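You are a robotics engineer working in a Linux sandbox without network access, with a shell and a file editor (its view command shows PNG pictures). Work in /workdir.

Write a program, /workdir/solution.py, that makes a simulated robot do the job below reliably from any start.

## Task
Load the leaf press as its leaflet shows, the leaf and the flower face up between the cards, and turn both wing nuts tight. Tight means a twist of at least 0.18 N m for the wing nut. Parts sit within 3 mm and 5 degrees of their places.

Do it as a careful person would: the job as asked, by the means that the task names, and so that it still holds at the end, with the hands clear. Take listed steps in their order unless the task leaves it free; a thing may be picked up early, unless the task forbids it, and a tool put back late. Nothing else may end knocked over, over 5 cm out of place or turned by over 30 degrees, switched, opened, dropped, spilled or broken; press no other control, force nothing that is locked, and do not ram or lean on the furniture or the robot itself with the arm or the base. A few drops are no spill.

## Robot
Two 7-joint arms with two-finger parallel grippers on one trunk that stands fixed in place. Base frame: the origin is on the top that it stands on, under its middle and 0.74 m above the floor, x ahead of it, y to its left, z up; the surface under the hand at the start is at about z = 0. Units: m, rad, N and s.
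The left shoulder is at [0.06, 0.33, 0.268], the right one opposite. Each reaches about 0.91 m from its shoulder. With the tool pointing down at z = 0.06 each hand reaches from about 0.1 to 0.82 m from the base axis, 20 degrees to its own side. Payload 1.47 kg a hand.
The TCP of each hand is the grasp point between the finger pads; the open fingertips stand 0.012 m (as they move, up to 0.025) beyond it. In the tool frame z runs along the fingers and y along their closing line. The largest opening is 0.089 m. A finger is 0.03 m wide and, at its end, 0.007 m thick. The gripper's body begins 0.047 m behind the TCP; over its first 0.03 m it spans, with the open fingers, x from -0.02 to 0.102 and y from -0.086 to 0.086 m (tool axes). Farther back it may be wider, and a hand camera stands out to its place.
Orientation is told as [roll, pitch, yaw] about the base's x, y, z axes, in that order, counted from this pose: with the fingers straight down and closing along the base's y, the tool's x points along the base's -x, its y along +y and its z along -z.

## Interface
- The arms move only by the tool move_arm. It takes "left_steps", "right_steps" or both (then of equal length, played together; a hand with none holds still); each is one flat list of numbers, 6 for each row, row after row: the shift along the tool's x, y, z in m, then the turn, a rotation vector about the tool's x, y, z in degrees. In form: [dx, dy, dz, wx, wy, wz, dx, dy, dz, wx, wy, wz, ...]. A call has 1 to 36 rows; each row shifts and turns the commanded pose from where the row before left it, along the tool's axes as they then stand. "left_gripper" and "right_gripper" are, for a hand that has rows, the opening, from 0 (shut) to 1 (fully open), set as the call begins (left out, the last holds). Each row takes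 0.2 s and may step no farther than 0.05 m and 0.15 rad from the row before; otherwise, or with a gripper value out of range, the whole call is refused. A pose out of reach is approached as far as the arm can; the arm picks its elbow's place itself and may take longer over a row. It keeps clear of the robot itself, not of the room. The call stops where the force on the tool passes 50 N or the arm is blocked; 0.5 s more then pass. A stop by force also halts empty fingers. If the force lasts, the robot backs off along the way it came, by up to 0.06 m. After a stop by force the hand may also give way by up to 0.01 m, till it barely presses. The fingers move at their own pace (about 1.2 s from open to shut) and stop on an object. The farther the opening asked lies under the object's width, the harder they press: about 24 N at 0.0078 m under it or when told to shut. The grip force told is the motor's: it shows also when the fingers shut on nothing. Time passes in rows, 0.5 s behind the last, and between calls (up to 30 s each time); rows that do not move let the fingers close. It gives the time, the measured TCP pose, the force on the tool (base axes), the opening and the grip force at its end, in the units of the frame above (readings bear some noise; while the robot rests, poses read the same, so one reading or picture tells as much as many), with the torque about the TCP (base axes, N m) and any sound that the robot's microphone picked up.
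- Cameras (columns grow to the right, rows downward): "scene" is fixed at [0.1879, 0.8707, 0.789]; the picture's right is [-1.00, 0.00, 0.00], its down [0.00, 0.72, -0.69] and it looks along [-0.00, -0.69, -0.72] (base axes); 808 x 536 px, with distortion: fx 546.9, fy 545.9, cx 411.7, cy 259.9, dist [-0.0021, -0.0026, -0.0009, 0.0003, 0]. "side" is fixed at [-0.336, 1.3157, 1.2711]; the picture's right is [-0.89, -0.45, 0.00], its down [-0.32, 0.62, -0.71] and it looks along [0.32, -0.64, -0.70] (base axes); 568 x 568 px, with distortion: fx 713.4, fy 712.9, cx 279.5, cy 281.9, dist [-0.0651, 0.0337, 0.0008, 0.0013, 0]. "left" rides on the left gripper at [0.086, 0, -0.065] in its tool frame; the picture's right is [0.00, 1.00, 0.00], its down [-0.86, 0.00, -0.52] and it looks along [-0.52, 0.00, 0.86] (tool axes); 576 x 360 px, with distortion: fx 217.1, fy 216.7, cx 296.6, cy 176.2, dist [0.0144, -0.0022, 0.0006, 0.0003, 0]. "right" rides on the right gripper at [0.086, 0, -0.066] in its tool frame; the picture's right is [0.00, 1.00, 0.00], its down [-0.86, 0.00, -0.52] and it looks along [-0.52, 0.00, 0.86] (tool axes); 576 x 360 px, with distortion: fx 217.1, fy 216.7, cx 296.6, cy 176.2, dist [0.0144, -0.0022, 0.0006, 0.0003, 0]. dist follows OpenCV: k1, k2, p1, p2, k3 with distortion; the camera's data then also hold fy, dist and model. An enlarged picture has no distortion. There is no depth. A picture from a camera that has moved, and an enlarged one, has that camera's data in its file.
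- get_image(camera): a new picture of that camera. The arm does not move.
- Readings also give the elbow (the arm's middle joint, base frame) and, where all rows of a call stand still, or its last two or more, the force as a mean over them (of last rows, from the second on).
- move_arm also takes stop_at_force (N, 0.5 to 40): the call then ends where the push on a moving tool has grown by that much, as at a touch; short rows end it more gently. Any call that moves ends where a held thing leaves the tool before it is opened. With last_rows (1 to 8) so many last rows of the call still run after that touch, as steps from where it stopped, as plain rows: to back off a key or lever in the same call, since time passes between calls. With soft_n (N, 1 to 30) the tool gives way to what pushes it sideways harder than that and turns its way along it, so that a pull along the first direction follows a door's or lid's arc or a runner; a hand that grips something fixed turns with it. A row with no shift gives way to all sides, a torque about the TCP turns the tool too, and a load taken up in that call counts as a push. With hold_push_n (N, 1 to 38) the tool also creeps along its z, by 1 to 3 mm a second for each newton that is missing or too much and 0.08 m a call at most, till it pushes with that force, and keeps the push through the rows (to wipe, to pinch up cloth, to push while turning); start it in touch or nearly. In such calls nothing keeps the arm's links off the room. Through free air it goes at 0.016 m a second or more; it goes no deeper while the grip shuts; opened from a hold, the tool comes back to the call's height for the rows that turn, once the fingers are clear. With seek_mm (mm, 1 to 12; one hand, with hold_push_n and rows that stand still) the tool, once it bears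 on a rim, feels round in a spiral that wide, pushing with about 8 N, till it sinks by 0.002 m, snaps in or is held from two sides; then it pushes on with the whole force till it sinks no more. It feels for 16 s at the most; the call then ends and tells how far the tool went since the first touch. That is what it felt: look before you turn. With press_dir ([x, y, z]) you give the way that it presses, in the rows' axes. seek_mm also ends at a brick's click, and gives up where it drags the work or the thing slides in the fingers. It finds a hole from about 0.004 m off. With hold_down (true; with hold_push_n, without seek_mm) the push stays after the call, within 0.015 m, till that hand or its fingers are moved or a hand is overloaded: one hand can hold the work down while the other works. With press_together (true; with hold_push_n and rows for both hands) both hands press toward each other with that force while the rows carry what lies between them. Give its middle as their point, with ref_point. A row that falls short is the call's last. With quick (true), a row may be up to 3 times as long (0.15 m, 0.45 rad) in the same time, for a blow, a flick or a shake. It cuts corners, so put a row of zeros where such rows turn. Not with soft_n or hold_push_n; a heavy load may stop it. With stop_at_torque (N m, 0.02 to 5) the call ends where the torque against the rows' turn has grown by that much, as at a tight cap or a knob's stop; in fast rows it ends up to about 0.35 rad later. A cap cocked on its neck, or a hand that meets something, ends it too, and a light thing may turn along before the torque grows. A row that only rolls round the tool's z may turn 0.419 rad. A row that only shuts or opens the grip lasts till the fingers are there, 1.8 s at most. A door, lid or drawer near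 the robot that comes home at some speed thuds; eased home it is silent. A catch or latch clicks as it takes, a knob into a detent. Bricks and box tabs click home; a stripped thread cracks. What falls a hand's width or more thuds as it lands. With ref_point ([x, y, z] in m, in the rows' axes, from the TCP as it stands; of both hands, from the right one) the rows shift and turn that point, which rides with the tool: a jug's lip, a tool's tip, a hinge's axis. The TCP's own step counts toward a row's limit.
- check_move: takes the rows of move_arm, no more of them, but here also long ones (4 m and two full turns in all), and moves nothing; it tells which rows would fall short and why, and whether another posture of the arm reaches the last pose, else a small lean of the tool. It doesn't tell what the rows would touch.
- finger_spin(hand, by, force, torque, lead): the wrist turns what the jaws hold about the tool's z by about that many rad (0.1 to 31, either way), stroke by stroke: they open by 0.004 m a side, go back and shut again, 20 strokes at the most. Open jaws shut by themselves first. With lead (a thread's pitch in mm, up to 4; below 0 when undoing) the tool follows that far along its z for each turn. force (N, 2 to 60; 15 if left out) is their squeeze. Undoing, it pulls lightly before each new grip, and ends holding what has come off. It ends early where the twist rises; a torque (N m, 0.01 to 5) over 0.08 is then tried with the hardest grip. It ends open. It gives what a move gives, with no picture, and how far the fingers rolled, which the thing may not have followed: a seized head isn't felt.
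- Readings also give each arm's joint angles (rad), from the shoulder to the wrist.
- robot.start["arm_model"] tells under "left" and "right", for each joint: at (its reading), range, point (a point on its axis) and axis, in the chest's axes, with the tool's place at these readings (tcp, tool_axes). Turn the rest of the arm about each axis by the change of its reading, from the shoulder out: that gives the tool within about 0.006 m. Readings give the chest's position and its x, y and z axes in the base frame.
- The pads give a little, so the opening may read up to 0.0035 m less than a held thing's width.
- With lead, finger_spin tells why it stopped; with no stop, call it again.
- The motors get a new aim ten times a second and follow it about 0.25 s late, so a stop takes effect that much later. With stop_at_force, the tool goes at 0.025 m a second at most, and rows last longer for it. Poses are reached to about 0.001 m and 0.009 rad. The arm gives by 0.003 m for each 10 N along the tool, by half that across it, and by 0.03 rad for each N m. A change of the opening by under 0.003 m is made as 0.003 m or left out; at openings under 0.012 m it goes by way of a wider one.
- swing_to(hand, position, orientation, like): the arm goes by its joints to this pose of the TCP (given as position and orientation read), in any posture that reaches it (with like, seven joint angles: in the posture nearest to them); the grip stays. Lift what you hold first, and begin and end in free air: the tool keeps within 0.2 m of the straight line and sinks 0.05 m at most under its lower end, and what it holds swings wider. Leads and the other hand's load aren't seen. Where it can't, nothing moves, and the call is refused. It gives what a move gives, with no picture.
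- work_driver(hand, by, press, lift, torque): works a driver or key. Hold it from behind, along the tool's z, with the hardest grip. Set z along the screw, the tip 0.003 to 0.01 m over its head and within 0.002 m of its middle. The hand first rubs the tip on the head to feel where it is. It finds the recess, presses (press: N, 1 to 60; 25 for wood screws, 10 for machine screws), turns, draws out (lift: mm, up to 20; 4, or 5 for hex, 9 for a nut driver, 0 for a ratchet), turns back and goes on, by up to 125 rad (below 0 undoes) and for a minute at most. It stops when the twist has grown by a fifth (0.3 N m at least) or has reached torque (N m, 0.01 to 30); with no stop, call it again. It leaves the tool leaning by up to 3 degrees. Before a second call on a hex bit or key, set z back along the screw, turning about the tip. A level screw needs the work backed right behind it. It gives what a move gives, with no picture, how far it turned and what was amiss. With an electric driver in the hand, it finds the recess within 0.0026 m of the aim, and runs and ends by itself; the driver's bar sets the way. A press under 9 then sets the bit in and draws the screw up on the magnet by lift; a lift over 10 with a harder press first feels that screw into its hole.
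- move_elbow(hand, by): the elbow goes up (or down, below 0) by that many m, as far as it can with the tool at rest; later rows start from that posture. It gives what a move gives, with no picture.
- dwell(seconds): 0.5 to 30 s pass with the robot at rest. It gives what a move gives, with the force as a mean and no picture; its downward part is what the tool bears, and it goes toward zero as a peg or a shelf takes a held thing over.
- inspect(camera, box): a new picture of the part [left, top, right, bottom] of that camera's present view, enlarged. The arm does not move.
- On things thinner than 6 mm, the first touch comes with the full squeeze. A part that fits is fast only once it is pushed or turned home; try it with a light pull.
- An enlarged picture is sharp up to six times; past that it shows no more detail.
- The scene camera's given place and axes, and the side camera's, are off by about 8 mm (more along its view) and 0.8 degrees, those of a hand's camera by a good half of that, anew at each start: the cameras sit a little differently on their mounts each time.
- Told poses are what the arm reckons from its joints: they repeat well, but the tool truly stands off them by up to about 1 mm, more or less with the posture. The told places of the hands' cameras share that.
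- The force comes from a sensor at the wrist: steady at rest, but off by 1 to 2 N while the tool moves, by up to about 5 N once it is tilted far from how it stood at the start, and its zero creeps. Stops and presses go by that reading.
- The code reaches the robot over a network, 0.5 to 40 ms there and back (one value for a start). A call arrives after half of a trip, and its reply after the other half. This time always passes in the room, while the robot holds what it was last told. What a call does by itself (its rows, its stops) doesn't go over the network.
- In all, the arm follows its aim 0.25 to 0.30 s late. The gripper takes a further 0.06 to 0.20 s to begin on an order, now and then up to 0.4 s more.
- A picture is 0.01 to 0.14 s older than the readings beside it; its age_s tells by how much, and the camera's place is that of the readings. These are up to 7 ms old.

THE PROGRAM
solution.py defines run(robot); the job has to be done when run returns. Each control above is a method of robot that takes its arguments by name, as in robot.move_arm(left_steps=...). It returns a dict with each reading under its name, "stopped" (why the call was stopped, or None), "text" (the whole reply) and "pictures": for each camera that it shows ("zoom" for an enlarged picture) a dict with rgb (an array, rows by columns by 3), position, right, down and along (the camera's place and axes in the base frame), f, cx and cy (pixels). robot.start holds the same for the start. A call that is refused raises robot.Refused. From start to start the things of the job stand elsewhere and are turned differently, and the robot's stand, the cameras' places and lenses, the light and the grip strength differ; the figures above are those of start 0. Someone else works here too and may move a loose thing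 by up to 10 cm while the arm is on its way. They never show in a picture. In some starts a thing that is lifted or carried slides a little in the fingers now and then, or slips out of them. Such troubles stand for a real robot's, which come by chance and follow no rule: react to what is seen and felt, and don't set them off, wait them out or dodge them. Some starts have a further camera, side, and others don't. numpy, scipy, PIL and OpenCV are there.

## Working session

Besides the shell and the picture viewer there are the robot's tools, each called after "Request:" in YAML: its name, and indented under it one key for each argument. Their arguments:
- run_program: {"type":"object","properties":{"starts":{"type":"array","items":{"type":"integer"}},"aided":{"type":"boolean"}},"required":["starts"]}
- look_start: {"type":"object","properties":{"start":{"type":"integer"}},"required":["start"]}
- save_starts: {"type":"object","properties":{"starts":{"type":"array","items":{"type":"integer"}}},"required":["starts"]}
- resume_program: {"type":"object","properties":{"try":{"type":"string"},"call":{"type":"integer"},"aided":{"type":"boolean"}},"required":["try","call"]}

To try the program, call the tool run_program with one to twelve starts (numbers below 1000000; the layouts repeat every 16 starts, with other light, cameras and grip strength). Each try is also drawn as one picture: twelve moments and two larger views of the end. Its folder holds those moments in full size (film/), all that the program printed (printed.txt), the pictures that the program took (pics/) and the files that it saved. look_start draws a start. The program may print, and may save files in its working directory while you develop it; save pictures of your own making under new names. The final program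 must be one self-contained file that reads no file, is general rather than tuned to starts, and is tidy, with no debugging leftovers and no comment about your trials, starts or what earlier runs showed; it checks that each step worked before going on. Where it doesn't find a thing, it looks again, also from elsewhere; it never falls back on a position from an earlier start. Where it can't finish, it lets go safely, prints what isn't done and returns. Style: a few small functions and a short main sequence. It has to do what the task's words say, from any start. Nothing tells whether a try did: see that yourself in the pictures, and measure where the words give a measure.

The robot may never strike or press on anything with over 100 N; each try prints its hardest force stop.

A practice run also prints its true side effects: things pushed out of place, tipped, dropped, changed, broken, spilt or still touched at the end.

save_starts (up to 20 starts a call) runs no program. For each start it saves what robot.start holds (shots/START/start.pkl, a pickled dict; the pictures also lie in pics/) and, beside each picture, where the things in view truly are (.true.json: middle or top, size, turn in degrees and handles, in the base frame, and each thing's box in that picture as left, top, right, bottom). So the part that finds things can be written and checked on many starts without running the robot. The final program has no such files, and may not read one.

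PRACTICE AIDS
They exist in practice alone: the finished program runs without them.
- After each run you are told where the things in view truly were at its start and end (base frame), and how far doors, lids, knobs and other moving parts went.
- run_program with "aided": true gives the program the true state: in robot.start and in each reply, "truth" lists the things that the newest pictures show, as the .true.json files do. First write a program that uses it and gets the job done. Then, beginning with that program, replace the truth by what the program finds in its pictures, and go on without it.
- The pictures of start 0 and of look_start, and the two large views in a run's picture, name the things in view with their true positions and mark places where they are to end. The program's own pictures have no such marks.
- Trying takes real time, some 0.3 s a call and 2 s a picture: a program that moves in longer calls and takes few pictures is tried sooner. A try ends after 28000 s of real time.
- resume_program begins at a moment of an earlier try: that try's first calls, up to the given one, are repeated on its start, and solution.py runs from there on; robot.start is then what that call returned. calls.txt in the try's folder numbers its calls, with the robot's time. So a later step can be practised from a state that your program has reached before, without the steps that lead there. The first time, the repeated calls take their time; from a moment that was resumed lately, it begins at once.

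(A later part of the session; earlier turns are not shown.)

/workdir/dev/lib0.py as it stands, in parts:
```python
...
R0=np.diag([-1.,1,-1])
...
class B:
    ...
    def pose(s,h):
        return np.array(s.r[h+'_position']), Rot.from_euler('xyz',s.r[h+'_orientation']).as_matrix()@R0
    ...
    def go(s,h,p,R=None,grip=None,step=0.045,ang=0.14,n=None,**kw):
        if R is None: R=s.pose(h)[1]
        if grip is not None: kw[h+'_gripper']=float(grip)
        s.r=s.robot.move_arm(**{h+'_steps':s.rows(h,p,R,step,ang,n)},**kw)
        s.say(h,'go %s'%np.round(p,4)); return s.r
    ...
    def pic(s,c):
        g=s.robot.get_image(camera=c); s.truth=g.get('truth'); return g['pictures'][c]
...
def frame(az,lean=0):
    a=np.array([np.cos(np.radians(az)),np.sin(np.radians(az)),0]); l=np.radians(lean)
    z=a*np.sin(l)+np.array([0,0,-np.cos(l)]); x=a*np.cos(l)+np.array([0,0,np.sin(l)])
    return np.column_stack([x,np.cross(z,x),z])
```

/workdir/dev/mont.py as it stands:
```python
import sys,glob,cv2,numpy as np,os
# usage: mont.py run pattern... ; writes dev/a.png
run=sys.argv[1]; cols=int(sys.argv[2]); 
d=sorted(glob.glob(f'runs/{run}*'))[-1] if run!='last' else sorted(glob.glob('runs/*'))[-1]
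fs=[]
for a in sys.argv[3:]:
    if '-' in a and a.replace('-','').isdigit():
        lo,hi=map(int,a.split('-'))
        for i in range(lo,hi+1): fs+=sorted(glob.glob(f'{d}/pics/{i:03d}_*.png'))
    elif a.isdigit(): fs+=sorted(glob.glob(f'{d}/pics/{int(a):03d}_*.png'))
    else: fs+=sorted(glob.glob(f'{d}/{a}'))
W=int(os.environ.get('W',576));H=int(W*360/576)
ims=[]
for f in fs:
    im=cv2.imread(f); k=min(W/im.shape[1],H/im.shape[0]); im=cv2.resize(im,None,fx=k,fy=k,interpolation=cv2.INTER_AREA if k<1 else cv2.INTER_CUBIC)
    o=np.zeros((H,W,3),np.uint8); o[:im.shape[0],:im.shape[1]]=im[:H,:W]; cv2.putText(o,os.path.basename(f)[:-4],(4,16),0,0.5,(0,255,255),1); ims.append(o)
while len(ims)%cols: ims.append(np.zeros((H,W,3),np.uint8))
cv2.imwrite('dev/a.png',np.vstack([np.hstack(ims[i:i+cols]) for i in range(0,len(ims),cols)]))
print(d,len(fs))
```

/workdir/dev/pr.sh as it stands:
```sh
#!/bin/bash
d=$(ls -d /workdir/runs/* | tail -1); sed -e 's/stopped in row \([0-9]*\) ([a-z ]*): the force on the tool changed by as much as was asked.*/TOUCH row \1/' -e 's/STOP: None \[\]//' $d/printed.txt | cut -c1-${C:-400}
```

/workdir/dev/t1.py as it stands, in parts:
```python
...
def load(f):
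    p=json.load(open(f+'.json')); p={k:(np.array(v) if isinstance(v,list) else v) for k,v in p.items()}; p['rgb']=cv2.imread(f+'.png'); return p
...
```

Request:
run_program:
  starts: [11]
  aided: true

```text
start 11: the program ran to its end; ended at 24 s after 22 calls; force stops 0; side effects: none; picture: runs/008_start11/film.png
truly, at the start (base frame, m): press base middle [0.196, -0.077, 0.027], turned 111.0 degrees; corrugated card middle [0.224, 0.185, 0.016], turned -9.0 degrees; leaf blotter middle [0.25, -0.355, 0.016], turned 6.0 degrees; corrugated card middle [0.238, 0.27, 0.016], turned -9.0 degrees; flower blotter middle [0.21, 0.1, 0.016], turned -9.0 degrees; corrugated card middle [0.241, -0.27, 0.016], turned 6.0 degrees; top board middle [0.234, 0.372, 0.02], turned 175.0 degrees; wing nut middle [0.334, -0.087, 0.007], turned -50.0 degrees; wing nut middle [0.319, -0.144, 0.007], turned 7.0 degrees; leaf press leaflet middle [0.556, -0.135, 0.133], turned -85.0 degrees; short slatted rest middle [0.245, -0.312, 0.007], turned -84.0 degrees; root brew flagon middle [0.327, -0.525, 0.068], turned -90.0 degrees; long slatted rest middle [0.231, 0.227, 0.007], turned -99.0 degrees; airlock bell middle [0.202, -0.475, 0.016], turned -90.0 degrees
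truly, at the end (base frame, m): press base middle [0.196, -0.077, 0.027], turned 111.0 degrees; corrugated card middle [0.224, 0.185, 0.016], turned -9.0 degrees; leaf blotter middle [0.25, -0.355, 0.016], turned 6.0 degrees; corrugated card middle [0.238, 0.27, 0.016], turned -9.0 degrees; flower blotter middle [0.21, 0.1, 0.016], turned -9.0 degrees; corrugated card middle [0.241, -0.27, 0.016], turned 6.0 degrees; top board middle [0.234, 0.372, 0.02], turned 175.0 degrees; wing nut middle [0.334, -0.087, 0.007], turned -50.0 degrees; wing nut middle [0.319, -0.144, 0.007], turned 7.0 degrees; short slatted rest middle [0.245, -0.312, 0.007], turned -84.0 degrees; mesh screen middle [0.307, 0.611, 0.06], turned 0.0 degrees; leaf press leaflet middle [0.556, -0.135, 0.133], turned -85.0 degrees; mesh screen middle [0.307, 0.647, 0.06], turned 0.0 degrees; mesh screen middle [0.307, 0.683, 0.06], turned 0.0 degrees; mesh screen middle [0.307, 0.719, 0.06], turned 0.0 degrees; airlock bell middle [0.202, -0.475, 0.016], turned -90.0 degrees
go [0.3  0.55 0.35] t 3.6 p [0.3014, 0.5501, 0.3498] o [0.0, 0.0, 0.0] F [0.1, 0.1, 0.0] M [-0.01, 0.01, 0.0] w 0.0889 0.0 STOP: None []
go [ 0.35 -0.1   0.25] t 6.6 p [0.3503, -0.1001, 0.2505] o [0.0, -0.002, -1.574] F [-0.3, 0.0, 0.1] M [0.01, -0.06, 0.01] w 0.0889 0.0 STOP: None []
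[-0.1667 -0.8328 -0.5279]
[ 0.986  -0.1408 -0.0893] [ 0.      0.5354 -0.8446]
go [ 0.35 -0.1   0.2 ] t 9.6 p [0.3505, -0.0997, 0.1997] o [-0.004, 0.0, -3.138] F [-0.1, 0.1, 0.0] M [-0.03, -0.03, 0.0] w 0.0889 0.1 STOP: None []
go [ 0.33 -0.1   0.12] t 11.2 p [0.3305, -0.1, 0.1199] o [-0.558, -0.093, 2.999] F [-0.1, 0.0, 0.9] M [-0.09, -0.02, -0.01] w 0.0889 0.0 STOP: None []
go [ 0.33 -0.1   0.12] t 14.3 p [0.3295, -0.0996, 0.12] o [-0.096, 0.559, -1.761] F [-0.1, -0.4, 0.9] M [-0.04, -0.01, -0.01] w 0.0889 0.1 STOP: None []
raw t 16.0 p [0.3295, -0.0997, 0.12] o [-0.096, 0.559, -1.763] F [-0.1, -0.3, 0.8] M [-0.04, -0.02, -0.01] w 0.0439 0.2 STOP: None []
go [ 0.33 -0.1   0.12] t 16.8 p [0.3304, -0.1001, 0.121] o [-0.114, 0.551, -1.773] F [-0.3, -0.4, 0.8] M [-0.02, -0.04, -0.02] w 0.0436 0.1 STOP: None []
go [ 0.35 -0.1   0.25] t 19.1 p [0.3486, -0.1007, 0.2491] o [-0.004, 0.007, -2.621] F [-0.1, -0.2, 0.1] M [0.03, -0.02, 0.0] w 0.0889 0.1 STOP: None []
go [ 0.3  -0.05  0.2 ] t 20.6 p [0.3002, -0.0497, 0.1997] o [0.0, 0.345, -2.962] F [-0.2, 0.2, 0.3] M [-0.03, 0.0, -0.01] w 0.0889 0.0 STOP: None []
go [ 0.3  -0.05  0.2 ] t 22.2 p [0.2998, -0.0504, 0.2003] o [0.003, -0.349, -2.964] F [0.0, -0.2, -0.5] M [0.01, 0.04, 0.0] w 0.0889 0.0 STOP: None []
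go [ 0.28 -0.2   0.2 ] t 24.2 p [0.2794, -0.2007, 0.1995] o [-0.005, -0.167, 2.437] F [0.1, 0.0, 0.0] M [0.0, 0.02, 0.0] w 0.0889 0.0 STOP: None []
```

```bash
cd /workdir; dev/pr.sh; cat > dev/t2.py <<'EOF'
import cv2,pickle,numpy as np,glob
o=pickle.load(open(sorted(glob.glob('runs/*/hand.pkl'))[-1],'rb'))
ims=[]
for name,ax in (('side',0),('front',1),('front44',1)):
    p,(c,R),q=o[name]
    U,V=np.meshgrid(np.arange(-0.15,0.15,0.0005),np.arange(-0.35,0.05,0.0005))
    P=c+U[...,None]*R[:,ax]+V[...,None]*R[:,2]-p['position']
    d=P@p['along']; u=p['cx']+p['f']*(P@p['right'])/d; v=p['cy']+p['f']*(P@p['down'])/d
    im=cv2.remap(p['rgb'][:,:,::-1].copy(),u.astype('f'),v.astype('f'),cv2.INTER_CUBIC)
    for k in range(0,800,100): im[k,::3]=(0,0,255)
    for k in range(0,600,100): im[::3,k]=(0,0,255)
    ims.append(im)
cv2.imwrite('dev/b.png',np.hstack(ims))
EOF
python3 dev/t2.py; python3 dev/mont.py last 2 'pics/0[12]*_right.png' 'pics/01[5-9]*_zoom.png'
```

```text
go [0.3  0.55 0.35] t 3.6 p [0.3014, 0.5501, 0.3498] o [0.0, 0.0, 0.0] F [0.1, 0.1, 0.0] M [-0.01, 0.01, 0.0] w 0.0889 0.0 
go [ 0.35 -0.1   0.25] t 6.6 p [0.3503, -0.1001, 0.2505] o [0.0, -0.002, -1.574] F [-0.3, 0.0, 0.1] M [0.01, -0.06, 0.01] w 0.0889 0.0 
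[-0.1667 -0.8328 -0.5279]
[ 0.986  -0.1408 -0.0893] [ 0.      0.5354 -0.8446]
go [ 0.35 -0.1   0.2 ] t 9.6 p [0.3505, -0.0997, 0.1997] o [-0.004, 0.0, -3.138] F [-0.1, 0.1, 0.0] M [-0.03, -0.03, 0.0] w 0.0889 0.1 
go [ 0.33 -0.1   0.12] t 11.2 p [0.3305, -0.1, 0.1199] o [-0.558, -0.093, 2.999] F [-0.1, 0.0, 0.9] M [-0.09, -0.02, -0.01] w 0.0889 0.0 
go [ 0.33 -0.1   0.12] t 14.3 p [0.3295, -0.0996, 0.12] o [-0.096, 0.559, -1.761] F [-0.1, -0.4, 0.9] M [-0.04, -0.01, -0.01] w 0.0889 0.1 
raw t 16.0 p [0.3295, -0.0997, 0.12] o [-0.096, 0.559, -1.763] F [-0.1, -0.3, 0.8] M [-0.04, -0.02, -0.01] w 0.0439 0.2 
go [ 0.33 -0.1   0.12] t 16.8 p [0.3304, -0.1001, 0.121] o [-0.114, 0.551, -1.773] F [-0.3, -0.4, 0.8] M [-0.02, -0.04, -0.02] w 0.0436 0.1 
go [ 0.35 -0.1   0.25] t 19.1 p [0.3486, -0.1007, 0.2491] o [-0.004, 0.007, -2.621] F [-0.1, -0.2, 0.1] M [0.03, -0.02, 0.0] w 0.0889 0.1 
go [ 0.3  -0.05  0.2 ] t 20.6 p [0.3002, -0.0497, 0.1997] o [0.0, 0.345, -2.962] F [-0.2, 0.2, 0.3] M [-0.03, 0.0, -0.01] w 0.0889 0.0 
go [ 0.3  -0.05  0.2 ] t 22.2 p [0.2998, -0.0504, 0.2003] o [0.003, -0.349, -2.964] F [0.0, -0.2, -0.5] M [0.01, 0.04, 0.0] w 0.0889 0.0 
go [ 0.28 -0.2   0.2 ] t 24.2 p [0.2794, -0.2007, 0.1995] o [-0.005, -0.167, 2.437] F [0.1, 0.0, 0.0] M [0.0, 0.02, 0.0] w 0.0889 0.0 
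runs/008_start11 4
```

View /workdir/dev/b.png

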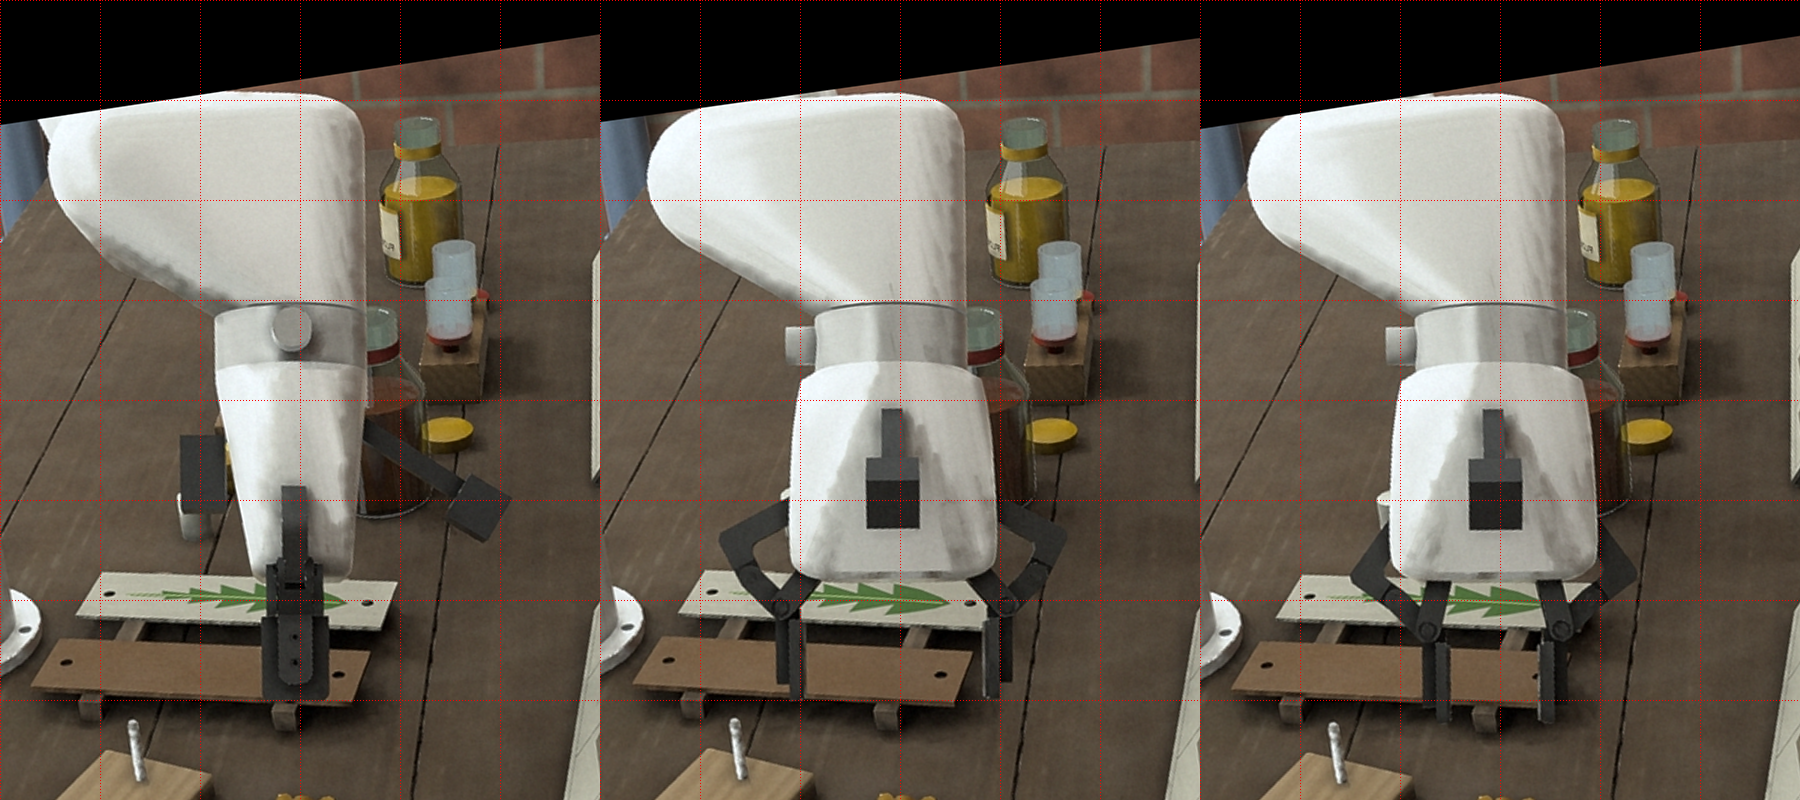

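View /workdir/dev/a.png

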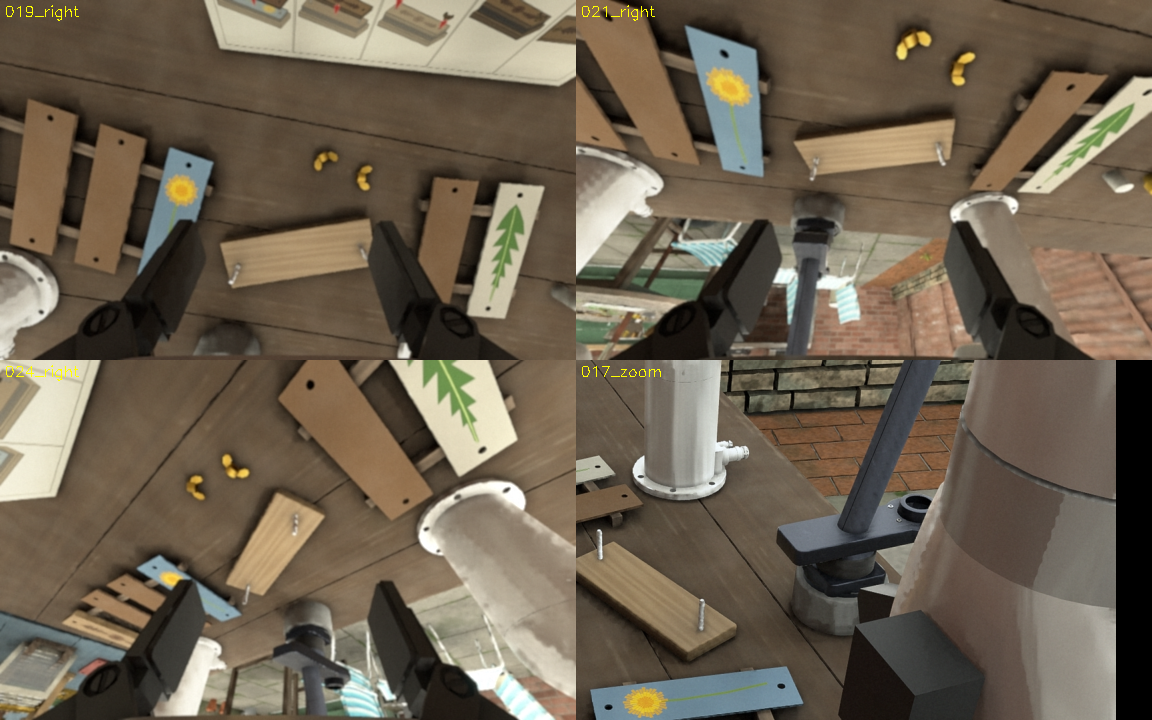

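```bash
cd /workdir; cat dev/lib0.py > solution.py; cat >> solution.py <<'EOF'
def rows_for(p0,R0_,wps):
    rows=[]
    for p,R in wps:
        rows+=list(R0_.T@(p-p0))+list(np.degrees(Rot.from_matrix(R0_.T@R).as_rotvec())); p0,R0_=p,R
    return [float(x) for x in rows]
def run(robot):
    b=B(robot)
    b.go('left',[0.3,0.5,0.3],R0)
    h='right'
    b.go(h,[0.35,-0.4,0.25],frame(-90)); b.go(h,[0.35,-0.33,0.2],frame(0)); print(b.r['right_joint angles'])
    S=np.array([0.06,-0.33,0])
    for z in (0.03,0.08,0.18,0.3):
      for rel in (0,90,140,165):
        phi=30; d=np.array([np.cos(np.radians(phi)),np.sin(np.radians(phi)),0])
        rs=np.arange(0.3,0.09,-0.01)
        w=[(S+d*0.3+[0,0,z],frame(phi+rel/2)),(S+d*0.3+[0,0,z],frame(phi+rel))]+[(S+d*r+[0,0,z],frame(phi+rel)) for r in rs]
        t=robot.check_move(right_steps=rows_for(*b.pose(h),w))['text']
        print(z,rel,t[:260])
    for z in (0.03,0.18):
        rs=np.arange(0.6,0.85,0.01)
        w=[(S+d*0.3+[0,0,z],frame(phi))]+[(S+d*r+[0,0,z],frame(phi)) for r in rs]
        print(z,robot.check_move(right_steps=rows_for(*b.pose(h),w))['text'][:200])
    for P,name in (([0.095,-0.178],'centre'),([0.023,-0.133],'s1'),([0.167,-0.223],'s2')):
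        for az in (-32,30,90,148,200):
            w=[(np.array([0.25,-0.15,0.15]),frame(az/2)),(np.array([0.25,-0.15,0.15]),frame(az)),(np.array(P+[0.15]),frame(az)),(np.array(P+[0.08]),frame(az)),(np.array(P+[0.04]),frame(az))]
            print('R',name,az,robot.check_move(right_steps=rows_for(*b.pose(h),w))['text'][:260])
    b.go(h,[0.3,-0.6,0.3],frame(-30))
    h='left'
    b.go(h,[0.35,0.33,0.25],frame(90)); b.go(h,[0.35,0.2,0.2],frame(0)); print(b.r['left_joint angles'])
    for P,name in (([0.095,-0.178],'centre'),([0.023,-0.133],'s1'),([0.167,-0.223],'s2')):
        for az in (30,-32,-90,-150,-212):
            w=[(np.array([0.25,-0.15,0.15]),frame(az/2)),(np.array([0.25,-0.15,0.15]),frame(az)),(np.array(P+[0.15]),frame(az)),(np.array(P+[0.08]),frame(az)),(np.array(P+[0.04]),frame(az))]
            print('L',name,az,robot.check_move(left_steps=rows_for(*b.pose(h),w))['text'][:260])
    out=[]
    for p,az in (([0.25,0.1,0.2],20),([0.2,-0.1,0.2],-30),([0.25,0,0.3],0)):
        b.go(h,p,frame(az,-10)); out.append(b.pic(h))
    pickle.dump(out,open('pole.pkl','wb'))
EOF
```

```text
(no output)
```

Request:
run_program:
  starts: [12]

```text
start 12: the program ran to its end; ended at 21 s after 60 calls; force stops 0; side effects: safe comb was pushed out of place; picture: runs/009_start12/film.png
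truly, at the start (base frame, m): press base middle [0.095, -0.178, 0.027], turned 148.0 degrees; corrugated card middle [0.3, 0.05, 0.016], turned -2.0 degrees; leaf blotter middle [0.229, -0.472, 0.016], turned -14.0 degrees; corrugated card middle [0.303, 0.136, 0.016], turned -2.0 degrees; flower blotter middle [0.296, -0.036, 0.016], turned -2.0 degrees; corrugated card middle [0.251, -0.389, 0.016], turned -14.0 degrees; top board middle [0.197, 0.27, 0.006], turned 60.0 degrees; wing nut middle [0.374, -0.173, 0.007], turned 145.0 degrees; wing nut middle [0.354, -0.297, 0.007], turned -96.0 degrees; root brew flagon middle [0.327, -0.625, 0.068], turned -90.0 degrees; leaf press leaflet middle [0.546, -0.193, 0.133], turned -85.0 degrees; short slatted rest middle [0.24, -0.43, 0.007], turned -104.0 degrees; yellow bung middle [0.212, -0.645, 0.014], turned -90.0 degrees; yellow airlock cap middle [0.367, -0.71, 0.006], turned -90.0 degrees; red airlock middle [0.367, -0.802, 0.051], turned -90.0 degrees; long slatted rest middle [0.302, 0.093, 0.007], turned -92.0 degrees
truly, at the end (base frame, m): press base middle [0.095, -0.178, 0.027], turned 148.0 degrees; corrugated card middle [0.3, 0.05, 0.016], turned -2.0 degrees; leaf blotter middle [0.229, -0.472, 0.016], turned -14.0 degrees; corrugated card middle [0.303, 0.136, 0.016], turned -2.0 degrees; flower blotter middle [0.296, -0.036, 0.016], turned -2.0 degrees; corrugated card middle [0.251, -0.389, 0.016], turned -14.0 degrees; top board middle [0.197, 0.27, 0.006], turned 60.0 degrees; wing nut middle [0.374, -0.173, 0.007], turned 145.0 degrees; wing nut middle [0.354, -0.297, 0.007], turned -96.0 degrees; root brew flagon middle [0.327, -0.625, 0.068], turned -90.0 degrees; mesh screen middle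 [0.36, 0.45, 0.059], turned -6.0 degrees; airlock bell middle [0.202, -0.575, 0.016], turned -90.0 degrees; yellow bung middle [0.212, -0.645, 0.014], turned -90.0 degrees; long slatted rest middle [0.302, 0.093, 0.007], turned -92.0 degrees; yellow airlock cap middle [0.367, -0.71, 0.006], turned -90.0 degrees; mesh screen middle [0.361, 0.486, 0.059], turned -6.0 degrees
he shoulder); short by 0.452 m and 1.309 rad; no clear posture reaches the last pose from here; it does with the tool turned by [0.227, 0.122, 0.0] rad about the base axes)
L s2 -32 left hand would fall short: row 1, 2, 3, 4, 5 (row 1: joint 2, 7 at its end (1 is at the shoulder); short by 0.509 m and 1.99 rad; no clear posture reaches the last pose from here; it does with the tool turned by [-0.262, -0.052, 0.0] rad about the base axes)
L s2 -90 left hand would fall short: row 1, 2, 3, 4, 5 (row 1: joint 2, 7 at its end (1 is at the shoulder); short by 0.513 m and 2.513 rad; no clear posture reaches the last pose from here; it does with the tool turned by [-0.262, 0.0, 0.0] rad about the base axes)
L s2 -150 left hand would fall short: row 1, 2, 3, 4, 5 (row 1: joint 2, 7 at its end (1 is at the shoulder); short by 0.515 m and 3.037 rad; no clear posture reaches the last pose from here; it does with the tool turned by [-0.244, 0.07, 0.0] rad about the base axes)
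L s2 -212 left hand would fall short: row 1, 2, 3, 4, 5 (row 1: joint 1 at its end (1 is at the shoulder); short by 0.026 m and 0.122 rad; no clear posture reaches the last pose from here; it does with the tool turned by [-0.052, 0.262, 0.0] rad about the base axes)
go [0.25 0.1  0.2 ] t 18.0 p [0.3383, 0.3446, 0.2623] o [0.007, 0.002, -1.417] F [0.2, 0.2, 0.1] M [-0.02, 0.02, 0.01] w 0.0888 0.0 STOP: None ['left hand out of reach, approached as far as the arm can: row 1 (row 1: joint 2, 7 at its end (1 is at the shoulder); short by 0.016 m and 0.087 rad)', 'the left forearm leant on something, up to 37 N', 'hardest press of base, trunk or arm so far: 35 N', 'stops so far: 1']
go [ 0.2 -0.1  0.2] t 18.8 p [0.3323, 0.3271, 0.2617] o [0.0, 0.002, -1.498] F [0.0, 0.0, 0.1] M [-0.01, 0.0, 0.01] w 0.0888 0.0 STOP: None ['left hand out of reach, approached as far as the arm can: row 1 (row 1: joint 2, 7 at its end (1 is at the shoulder); short by 0.009 m and 0.052 rad)', 'the left forearm leant on something, up to 28 N', 'hardest press of base, trunk or arm so far: 35 N', 'stops so far: 1']
go [0.25 0.   0.3 ] t 21.0 p [0.3097, 0.2445, 0.272] o [-0.035, -0.04, -1.909] F [0.3, 0.1, 0.2] M [-0.02, 0.04, 0.01] w 0.0888 0.0 STOP: None ['left hand out of reach, approached as far as the arm can: row 4 (row 4: joint 2, 7 at its end (1 is at the shoulder); short by 0.027 m and 0.14 rad)', 'the left upper arm leant on something, up to 17 N', 'hardest press of base, trunk or arm so far: 35 N', 'stops so far: 1']
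```

```bash
cd /workdir; C=250 dev/pr.sh | sed 's/ (1 is at the shoulder)//g; s/hand would fall short//'; python3 dev/mont.py last 3 1-199
```

```text
go [0.3 0.5 0.3] t 4.0 p [0.3009, 0.4995, 0.3003] o [0.0, 0.002, -0.002] F [0.1, 0.2, 0.2] M [-0.03, 0.01, 0.01] w 0.0888 0.0 
go [ 0.35 -0.4   0.25] t 7.0 p [0.3502, -0.3996, 0.2503] o [-0.002, 0.005, 1.576] F [-0.1, 0.1, -0.1] M [-0.02, -0.02, 0.0] w 0.0888 0.0 
go [ 0.35 -0.33  0.2 ] t 9.9 p [0.3507, -0.3303, 0.1994] o [0.0, -0.002, 3.133] F [0.1, 0.0, -0.2] M [-0.01, 0.02, 0.01] w 0.0888 0.1 
[-0.112, -0.607, 0.101, 2.665, 0.066, 1.086, -0.052]
0.03 0 right : row 16, 17, 18, 19, 20, 21, 22, 23 (row 16: joint 4 at its end; short by 0.01 m and 0.0 rad; no clear posture reaches the last pose from here; it does with the tool turned by [-0.506, 0.14, 0
0.03 90 right : row 16, 17, 18, 19, 20, 21, 22, 23 (row 16: joint 4 at its end; short by 0.01 m and 0.0 rad; no clear posture reaches the last pose from here)
0.03 140 right : row 16, 17, 18, 19, 20, 21, 22, 23 (row 16: joint 4 at its end; short by 0.01 m and 0.0 rad; no clear posture reaches the last pose from here)
0.03 165 right : row 16, 17, 18, 19, 20, 21, 22, 23 (row 16: joint 4 at its end; short by 0.01 m and 0.0 rad; no clear posture reaches the last pose from here)
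0.08 0 right : row 18, 19, 20, 21, 22, 23 (row 18: joint 2, 4 at its end; short by 0.005 m and 0.0 rad; no clear posture reaches the last pose from here; it does with the tool turned by [-0.14, 0.227, 0.0] 
0.08 90 right : row 18, 19, 20, 21, 22, 23 (row 18: joint 4 at its end; short by 0.008 m and 0.0 rad; no clear posture reaches the last pose from here)
0.08 140 right : row 18, 19, 20, 21, 22, 23 (row 18: joint 2, 4 at its end; short by 0.005 m and 0.0 rad; no clear posture reaches the last pose from here)
0.08 165 right : row 16, 17, 18, 19, 20, 21, 22, 23 (row 16: the arm would meet the robot's body; short by 0.004 m and 0.0 rad; no clear posture reaches the last pose from here)
0.18 0 right : row 21, 22, 23 (row 21: the arm would meet the robot's body; short by 0.005 m and 0.0 rad; no clear posture reaches the last pose from here; it does with the tool turned by [-0.506, 0.14, 0.0] rad about the base ax
0.18 90 right : row 18, 19, 20, 21, 22, 23 (row 18: the arm would meet the robot's body; short by 0.005 m and 0.0 rad; no clear posture reaches the last pose from here)
0.18 140 right : row 21, 22, 23 (row 21: the arm would meet the robot's body; short by 0.01 m and 0.0 rad; no clear posture reaches the last pose from here)
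0.18 165 right : row 16, 17, 18, 19, 20, 21, 22, 23 (row 16: the arm would meet the robot's body; short by 0.006 m and 0.0 rad; no clear posture reaches the last pose from here)
0.3 0 every row is in reach
0.3 90 right : row 22, 23 (row 22: the arm would meet the robot's body; short by 0.013 m and 0.0 rad; no clear posture reaches the last pose from here; it does with the tool turned by [-0.262, 0.454, 0.0] rad about the base axes)
0.3 140 right : row 22 (row 22: the arm would meet the robot's body; short by 0.004 m and 0.0 rad; no clear posture reaches the last pose from here; it does with the tool turned by [-0.524, 0.087, 0.0] rad about the base axes)
0.3 165 every row is in reach
0.03 right : row 15, 16, 17, 18, 19, 20, 21, 22, 23, 24, 25, 26 (row 15: the arm is stretched; short by 0.004 m and 0.0 rad; no clear posture reaches the last pose from here)
0.18 right : row 13, 14, 15, 16, 17, 18, 19, 20, 21, 22, 23, 24, 25, 26 (row 13: the arm is stretched; short by 0.003 m and 0.0 rad; no clear posture reaches the last pose from here)
R centre -32 right : row 5 (row 5: joint 2, 4 at its end; short by 0.037 m and 0.0 rad; another posture of the arm reaches the last pose)
R centre 30 right : row 5 (row 5: joint 2, 4 at its end; short by 0.037 m and 0.0 rad; another posture of the arm reaches the last pose)
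R centre 90 right : row 5 (row 5: joint 2, 4 at its end; short by 0.037 m and 0.0 rad; another posture of the arm reaches the last pose)
R centre 148 right : row 5 (row 5: joint 2, 4 at its end; short by 0.037 m and 0.0 rad; another posture of the arm reaches the last pose)
R centre 200 right : row 5 (row 5: joint 2, 4 at its end; short by 0.037 m and 0.0 rad; another posture of the arm reaches the last pose)
R s1 -32 every row is in reach
R s1 30 every row is in reach
R s1 90 every row is in reach
R s1 148 every row is in reach
R s1 200 every row is in reach
R s2 -32 right : row 4, 5 (row 4: the arm would meet the robot's body; short by 0.064 m and 0.0 rad; no clear posture reaches the last pose from here; it does with the tool turned by [-0.262, -0.052, 0.0] rad about the base axes)
R s2 30 right : row 5 (row 5: joint 2, 4 at its end; short by 0.041 m and 0.0 rad; another posture of the arm reaches the last pose)
R s2 90 right : row 5 (row 5: joint 2, 4 at its end; short by 0.041 m and 0.0 rad; another posture of the arm reaches the last pose)
R s2 148 right : row 4, 5 (row 4: the arm would meet the robot's body; short by 0.022 m and 0.0 rad; no clear posture reaches the last pose from here; it does with the tool turned by [-0.227, 0.14, 0.0] rad about the base axes)
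R s2 200 right : row 3, 4, 5 (row 3: the arm would meet the robot's body; short by 0.003 m and 0.0 rad; no clear posture reaches the last pose from here; it does with the tool turned by [-0.105, -0.244, 0.0] rad about the base ax
go [ 0.3 -0.6  0.3] t 13.1 p [0.3003, -0.6009, 0.2997] o [0.0, 0.0, 2.618] F [-0.1, -0.1, -0.1] M [0.0, 0.0, 0.0] w 0.0888 0.1 
go [0.35 0.33 0.25] t 16.0 p [0.342, 0.3588, 0.2625] o [0.012, -0.002, -1.316] F [0.1, 0.2, 0.1] M [-0.03, 0.01, 0.01] w 0.0888 0.1 STOP: stopped in row 12 (left hand): the arm was blocked (forearm on something outside); the commanded pose is now the
go [0.35 0.2  0.2 ] t 16.8 p [0.3424, 0.353, 0.2628] o [0.014, 0.002, -1.375] F [0.1, 0.2, 0.0] M [-0.03, 0.01, 0.02] w 0.0888 0.0 STOP: None ['left hand out of reach, approached as far as the arm can: row 1 (row 1: joint 2, 7 at its end (1 is at the
[2.243, -2.014, -0.436, 2.316, -1.04, 2.676, -3.06]
L centre 30 left : row 1, 2, 3, 4, 5 (row 1: joint 2, 7 at its end; short by 0.452 m and 1.309 rad; no clear posture reaches the last pose from here; it does with the tool turned by [-0.07, -0.244, 0.0] rad
L centre -32 left : row 1, 2, 3, 4, 5 (row 1: joint 2, 7 at its end; short by 0.509 m and 1.99 rad; no clear posture reaches the last pose from here; it does with the tool turned by [-0.14, -0.227, 0.0] rad
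L centre -90 left : row 1, 2, 3, 4, 5 (row 1: joint 2, 7 at its end; short by 0.513 m and 2.513 rad; no clear posture reaches the last pose from here; it does with the tool turned by [-0.262, 0.0, 0.0] rad 
L centre -150 left : row 1, 2, 3, 4, 5 (row 1: joint 2, 7 at its end; short by 0.515 m and 3.037 rad; no clear posture reaches the last pose from here; it does with the tool turned by [-0.227, -0.122, 0.0] 
L centre -212 left : row 1, 2, 3, 4, 5 (row 1: joint 1 at its end; short by 0.026 m and 0.122 rad; no clear posture reaches the last pose from here; it does with the tool turned by [-0.227, 0.14, 0.0] rad a
L s1 30 left : row 1, 2, 3, 4, 5 (row 1: joint 2, 7 at its end; short by 0.452 m and 1.309 rad; another posture of the arm reaches the last pose)
L s1 -32 left : row 1, 2, 3, 4, 5 (row 1: joint 2, 7 at its end; short by 0.509 m and 1.99 rad; another posture of the arm reaches the last pose)
L s1 -90 left : row 1, 2, 3, 4, 5 (row 1: joint 2, 7 at its end; short by 0.513 m and 2.513 rad; another posture of the arm reaches the last pose)
L s1 -150 left : row 1, 2, 3, 4, 5 (row 1: joint 2, 7 at its end; short by 0.515 m and 3.037 rad; another posture of the arm reaches the last pose)
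L s1 -212 left : row 1, 2, 3, 4, 5 (row 1: joint 1 at its end; short by 0.026 m and 0.122 rad; another posture of the arm reaches the last pose)
L s2 30 left : row 1, 2, 3, 4, 5 (row 1: joint 2, 7 at its end; short by 0.452 m and 1.309 rad; no clear posture reaches the last pose from here; it does with the tool turned by [0.227, 0.122, 0.0] rad abou
L s2 -32 left : row 1, 2, 3, 4, 5 (row 1: joint 2, 7 at its end; short by 0.509 m and 1.99 rad; no clear posture reaches the last pose from here; it does with the tool turned by [-0.262, -0.052, 0.0] rad ab
L s2 -90 left : row 1, 2, 3, 4, 5 (row 1: joint 2, 7 at its end; short by 0.513 m and 2.513 rad; no clear posture reaches the last pose from here; it does with the tool turned by [-0.262, 0.0, 0.0] rad abou
L s2 -150 left : row 1, 2, 3, 4, 5 (row 1: joint 2, 7 at its end; short by 0.515 m and 3.037 rad; no clear posture reaches the last pose from here; it does with the tool turned by [-0.244, 0.07, 0.0] rad ab
L s2 -212 left : row 1, 2, 3, 4, 5 (row 1: joint 1 at its end; short by 0.026 m and 0.122 rad; no clear posture reaches the last pose from here; it does with the tool turned by [-0.052, 0.262, 0.0] rad abou
go [0.25 0.1  0.2 ] t 18.0 p [0.3383, 0.3446, 0.2623] o [0.007, 0.002, -1.417] F [0.2, 0.2, 0.1] M [-0.02, 0.02, 0.01] w 0.0888 0.0 STOP: None ['left hand out of reach, approached as far as the arm can: row 1 (row 1: joint 2, 7 at its end (1 is at th
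go [ 0.2 -0.1  0.2] t 18.8 p [0.3323, 0.3271, 0.2617] o [0.0, 0.002, -1.498] F [0.0, 0.0, 0.1] M [-0.01, 0.0, 0.01] w 0.0888 0.0 STOP: None ['left hand out of reach, approached as far as the arm can: row 1 (row 1: joint 2, 7 at its end (1 is at the s
go [0.25 0.   0.3 ] t 21.0 p [0.3097, 0.2445, 0.272] o [-0.035, -0.04, -1.909] F [0.3, 0.1, 0.2] M [-0.02, 0.04, 0.01] w 0.0888 0.0 STOP: None ['left hand out of reach, approached as far as the arm can: row 4 (row 4: joint 2, 7 at its end (1 is at th
runs/009_start12 3
```

```bash
cd /workdir; cat > dev/lib1.py <<'EOF'
import numpy as np, cv2, pickle, time, os
from scipy.spatial.transform import Rotation as Rot
np.set_printoptions(precision=4,suppress=True,linewidth=160)
PI=np.pi; DOWN=np.array([0,0,-1.])
def wrap(a): return (a+PI)%(2*PI)-PI
def rigid(p=(0,0,0),rv=(0,0,0)):
    T=np.eye(4); T[:3,:3]=Rot.from_rotvec(rv).as_matrix(); T[:3,3]=p; return T
def hand_pose(p,az,lean=0.):
    return rigid(p,(0,0,az))@rigid(rv=(PI,0,0))@rigid(rv=(0,lean,0))
def split(T):
    z=T[:3,2]; ax=np.cross(DOWN,z); s=np.linalg.norm(ax)
    tilt=ax*(np.arctan2(s,-z[2])/max(s,1e-12))
    x=Rot.from_rotvec(-tilt).apply(T[:3,0])
    return np.r_[T[:3,3],np.arctan2(x[1],x[0]),tilt[:2]]
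def join(q): return rigid(q[:3],(q[4],q[5],0))@hand_pose((0,0,0),q[3])
class Arm:
    def __init__(s,robot,side):
        s.robot,s.side=robot,side; s.sign=1 if side=='left' else -1
        s.r=robot.start; s.foot=np.array(robot.start['arm_model'][side]['point'][0][:2]); s.aim=s.pose()
    def read(s,k): return s.r[s.side+'_'+k]
    def pose(s):
        return rigid(s.read('position'),Rot.from_euler('xyz',s.read('orientation')).as_rotvec())@np.diag([-1.,1,-1,1])
    def bearing(s,p): return np.arctan2(p[1]-s.foot[1],p[0]-s.foot[0])
    def coords(s,T,near=0.):
        q=split(T); b=s.bearing(q)+near; q[3]=b+wrap(q[3]-b); return q
    def rows(s,poses):
        out=[];A=s.aim
        for T in poses:
            D=np.linalg.inv(A)@T; out+=[*D[:3,3],*Rot.from_matrix(D[:3,:3]).as_rotvec(degrees=True)]; A=T
        return [float(v) for v in out]
    def go(s,T,grip=None,step=0.04,ang=0.13,rest=2,**kw):
        a=s.coords(s.aim,s.sign*s.read('joint angles')[6]); b=s.coords(T)
        n=int(max(1,np.ceil(np.linalg.norm((b-a)[:3])/step),np.ceil(np.linalg.norm((b-a)[3:])/ang)))
        P=[join(a+(b-a)*(i+1)/n) for i in range(n)]+[T]*rest
        if grip is not None: kw[s.side+'_gripper']=float(grip/0.089)
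        for i in range(0,len(P),36):
            A=s.aim
            s.r=s.robot.move_arm(**{s.side+'_steps':s.rows(P[i:i+36])},**kw); s.aim=P[i:i+36][-1]
            if s.r['stopped']:
                d=T[:3,3]-A[:3,3]; d/=np.linalg.norm(d)+1e-12; s.aim=s.aim.copy(); s.aim[:3,3]=A[:3,3]+d*(d@(s.pose()[:3,3]-A[:3,3])); break
        E=s.pose(); print(s.side,'go',b[:4],'err',(E[:3,3]-s.aim[:3,3])*1e3,Rot.from_matrix(E[:3,:3]@s.aim[:3,:3].T).as_rotvec()*1e3,'J',s.read('joint angles'),'elb',s.read('elbow')[2],'F',s.read('contact_force'),'w',s.read('grip_width'),s.read('gripper_force'),(s.r['stopped'] or '')[:40],extra(s.r))
    def grip(s,w): s.go(s.aim,grip=w,rest=0)
    def pic(s,box=None):
        g=s.robot.inspect(camera=s.side,box=[int(round(v)) for v in box]) if box is not None else s.robot.get_image(camera=s.side)
        p=dict(g['pictures']['zoom' if box is not None else s.side]); p['tool']=s.pose(); p['w']=s.read('grip_width'); p['side']=s.side; p['truth']=g.get('truth'); p['box']=box; return p
def extra(r):
    return [l[:150] for l in r['text'].split('\n') if not l.startswith(('t:','left_','right_','chest','stopped')) and 'joints allow' not in l]
EOF
cat dev/lib1.py > solution.py; cat >> solution.py <<'EOF'
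def run(robot):
    L,R=Arm(robot,'left'),Arm(robot,'right'); out={'survey':[],'cal':[]}
    def park(a): a.go(hand_pose([0.285,a.sign*0.72,0.35],a.sign*1.0))
    for a in (L,R):
        T=a.aim.copy(); T[2,3]=0.35; a.go(T); park(a)
    for a in (L,R):
        for y in (0.55,0.3,0.05):
            a.go(hand_pose([0.36,a.sign*y,0.31],0,np.radians(10)))
            out['survey'].append(a.pic([0,0,576,360]))
        truth=out['survey'][-1]['truth']
        cand=[t for t in truth if t['name']=='corrugated card']
        t=min(cand,key=lambda t:abs(np.linalg.norm(np.array(t['centre'][:2])-a.foot)-0.35))
        c=np.array(t['centre']); az=np.radians(t['yaw']); 
        v=[]
        rel=wrap(az-a.bearing(c))
        for dz,daz,dx in ((0.15,0,0),(0.15,-np.sign(rel)*PI/2,0),(0.15,-np.sign(rel)*min(PI,2.6+abs(rel)),0),(0.09,0,0),(0.21,0,-0.06)):
            a.go(hand_pose([c[0]+dx*np.cos(az),c[1]+dx*np.sin(az),dz],az+daz)); v.append(a.pic([96,0,480,240]) if dz>0.1 else a.pic([0,0,576,360]))
        t=[t for t in truth if t['name']=='press base']
        if t:
            t=t[0]; c=np.array(t['centre']); az=np.radians(t['yaw']); 
            if abs(wrap(az-a.bearing(c)))>PI/2: az+=PI
            if np.linalg.norm(c[:2]-a.foot)>0.2 and c[0]>0.17:
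                a.go(hand_pose([0.3,c[1],0.2],az)); a.go(hand_pose([c[0],c[1],0.15],az)); v.append(a.pic([96,0,480,240]))
                a.go(hand_pose([c[0],c[1],0.1],az)); v.append(a.pic([240,0,336,60]))
        out['cal'].append(v)
        a.go(hand_pose([0.33,a.sign*0.1,0.33],0)); park(a)
    pickle.dump(out,open('data.pkl','wb'))
EOF
```

```text
(no output)
```

Request:
run_program:
  starts: [12]
  aided: true

```text
start 12: the program ran to its end; ended at 75 s after 40 calls; force stops 0; side effects: none; picture: runs/010_start12/film.png
truly, at the start (base frame, m): press base middle [0.095, -0.178, 0.027], turned 148.0 degrees; corrugated card middle [0.3, 0.05, 0.016], turned -2.0 degrees; leaf blotter middle [0.229, -0.472, 0.016], turned -14.0 degrees; corrugated card middle [0.303, 0.136, 0.016], turned -2.0 degrees; flower blotter middle [0.296, -0.036, 0.016], turned -2.0 degrees; corrugated card middle [0.251, -0.389, 0.016], turned -14.0 degrees; top board middle [0.197, 0.27, 0.006], turned 60.0 degrees; wing nut middle [0.374, -0.173, 0.007], turned 145.0 degrees; wing nut middle [0.354, -0.297, 0.007], turned -96.0 degrees; root brew flagon middle [0.327, -0.625, 0.068], turned -90.0 degrees; leaf press leaflet middle [0.546, -0.193, 0.133], turned -85.0 degrees; short slatted rest middle [0.24, -0.43, 0.007], turned -104.0 degrees; yellow bung middle [0.212, -0.645, 0.014], turned -90.0 degrees; yellow airlock cap middle [0.367, -0.71, 0.006], turned -90.0 degrees; red airlock middle [0.367, -0.802, 0.051], turned -90.0 degrees; long slatted rest middle [0.302, 0.093, 0.007], turned -92.0 degrees
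truly, at the end (base frame, m): press base middle [0.095, -0.178, 0.027], turned 148.0 degrees; corrugated card middle [0.3, 0.05, 0.016], turned -2.0 degrees; leaf blotter middle [0.229, -0.472, 0.016], turned -14.0 degrees; corrugated card middle [0.303, 0.136, 0.016], turned -2.0 degrees; flower blotter middle [0.296, -0.036, 0.016], turned -2.0 degrees; corrugated card middle [0.251, -0.389, 0.016], turned -14.0 degrees; top board middle [0.197, 0.27, 0.006], turned 60.0 degrees; wing nut middle [0.374, -0.173, 0.007], turned 145.0 degrees; wing nut middle [0.354, -0.297, 0.007], turned -96.0 degrees; red airlock middle [0.367, -0.802, 0.051], turned -90.0 degrees; root brew flagon middle [0.327, -0.625, 0.068], turned -90.0 degrees; mesh screen middle [0.307, 0.583, 0.06], turned 0.0 degrees; mesh screen middle [0.307, 0.547, 0.06], turned 0.0 degrees; yellow bung middle [0.212, -0.645, 0.014], turned -90.0 degrees; yellow airlock cap middle [0.367, -0.71, 0.006], turned -90.0 degrees; mesh screen middle [0.307, 0.511, 0.06], turned 0.0 degrees
74, -0.108, 0.592, 2.588, 0.105, 0.646, 0.745] elb 0.5642 F [0.3, 0.1, 0.2] w 0.0888 0.1  []
left go [ 0.24    0.0521  0.21   -0.0349] err [0.4634 0.606  0.5   ] [-1.9283  2.0692 -0.6841] J [0.349, -0.55, 0.576, 2.52, 0.325, 1.119, 0.674] elb 0.541 F [0.1, 0.1, 0.0] w 0.0888 0.1  []
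left go [0.33 0.1  0.33 0.  ] err [1.2 1.6 0.3] [0.     0.     3.5927] J [0.215, -0.463, 0.38, 2.154, 0.168, 1.422, 0.538] elb 0.5519 F [0.0, 0.1, 0.2] w 0.0888 0.0  []
left go [0.285 0.72  0.35  1.   ] err [-1.6  1.8  0.8] [0.     0.     3.5927] J [-0.304, -0.124, -0.696, 1.791, -0.08, 1.445, 0.017] elb 0.564 F [0.2, -0.1, 0.3] w 0.0888 0.1  []
right go [ 0.36 -0.55  0.31  0.  ] err [ 0.1  0.2 -0.1] [-4.9242 -0.4632 -2.462 ] J [-0.67, -0.48, -0.019, 2.3, 0.105, 1.185, -0.719] elb 0.5521 F [0.0, 0.1, -0.1] w 0.0888 0.0  []
right go [ 0.36 -0.3   0.31 -0.  ] err [ 0.3  0.2 -0.5] [-6.8937 -0.4616 -2.8098] J [-0.478, -0.859, 0.408, 2.478, 0.34, 1.312, -0.234] elb 0.4961 F [0.1, -0.1, -0.3] w 0.0888 0.0  []
right go [ 0.36 -0.05  0.31  0.  ] err [ 0.5 -0.1 -0.6] [-3.9403 -2.4639 -2.2921] J [-0.48, -0.735, 0.97, 2.147, 0.534, 1.316, 0.3] elb 0.5049 F [0.3, 0.2, 0.0] w 0.0888 0.0  []
right go [ 0.3     0.05    0.15   -0.0349] err [ 0.4 -0.5 -0.6] [-1.9989  0.0675  2.3139] J [-0.698, -0.654, 1.555, 2.19, 0.749, 1.101, 0.487] elb 0.501 F [0.0, 0.1, -0.3] w 0.0888 0.1  []
right go [0.3    0.05   0.15   1.5359] err [ 1.1 -0.4 -1. ] [ 0.      0.     -2.2971] J [-0.724, -0.264, 1.686, 2.232, 0.335, 0.906, -0.782] elb 0.5489 F [-0.2, 0.1, -0.2] w 0.0888 0.1  []
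right go [0.3    0.05   0.15   3.1067] err [ 0.2 -0.6 -1.2] [ 3.9976 -0.1398 -0.0934] J [-0.92, -0.094, 1.911, 2.246, 0.12, 0.866, -2.19] elb 0.5579 F [0.1, -0.1, -0.2] w 0.0888 0.1  []
right go [ 0.3     0.05    0.09   -0.0349] err [ 0.2  0.  -0.7] [-0.9279  2.0345 -1.6851] J [-0.815, -0.731, 1.73, 2.231, 0.899, 1.004, 0.407] elb 0.4809 F [0.1, 0.1, -0.3] w 0.0888 0.0  []
right go [ 0.24    0.0521  0.21   -0.0349] err [ 0.3634  0.106  -0.9   ] [-0.0695 -1.9988  0.3139] J [-0.394, -0.733, 1.283, 2.192, 0.73, 1.288, 0.588] elb 0.496 F [-0.1, -0.1, -0.2] w 0.0888 0.1  []
right go [ 0.33 -0.1   0.33  0.  ] err [ 0.4 -0.3 -1.1] [ 0.9934 -2.0033 -6.5917] J [-0.384, -0.677, 0.777, 2.136, 0.456, 1.529, 0.258] elb 0.52 F [0.0, 0.2, -0.2] w 0.0888 0.0  []
right go [ 0.285 -0.72   0.35  -1.   ] err [-1.4 -0.6 -0.4] [-1.6189  2.5257 -1.5927] J [-0.906, -0.096, -0.134, 1.798, -0.017, 1.438, -0.035] elb 0.5649 F [0.0, 0.2, -0.3] w 0.0888 0.0  []
```

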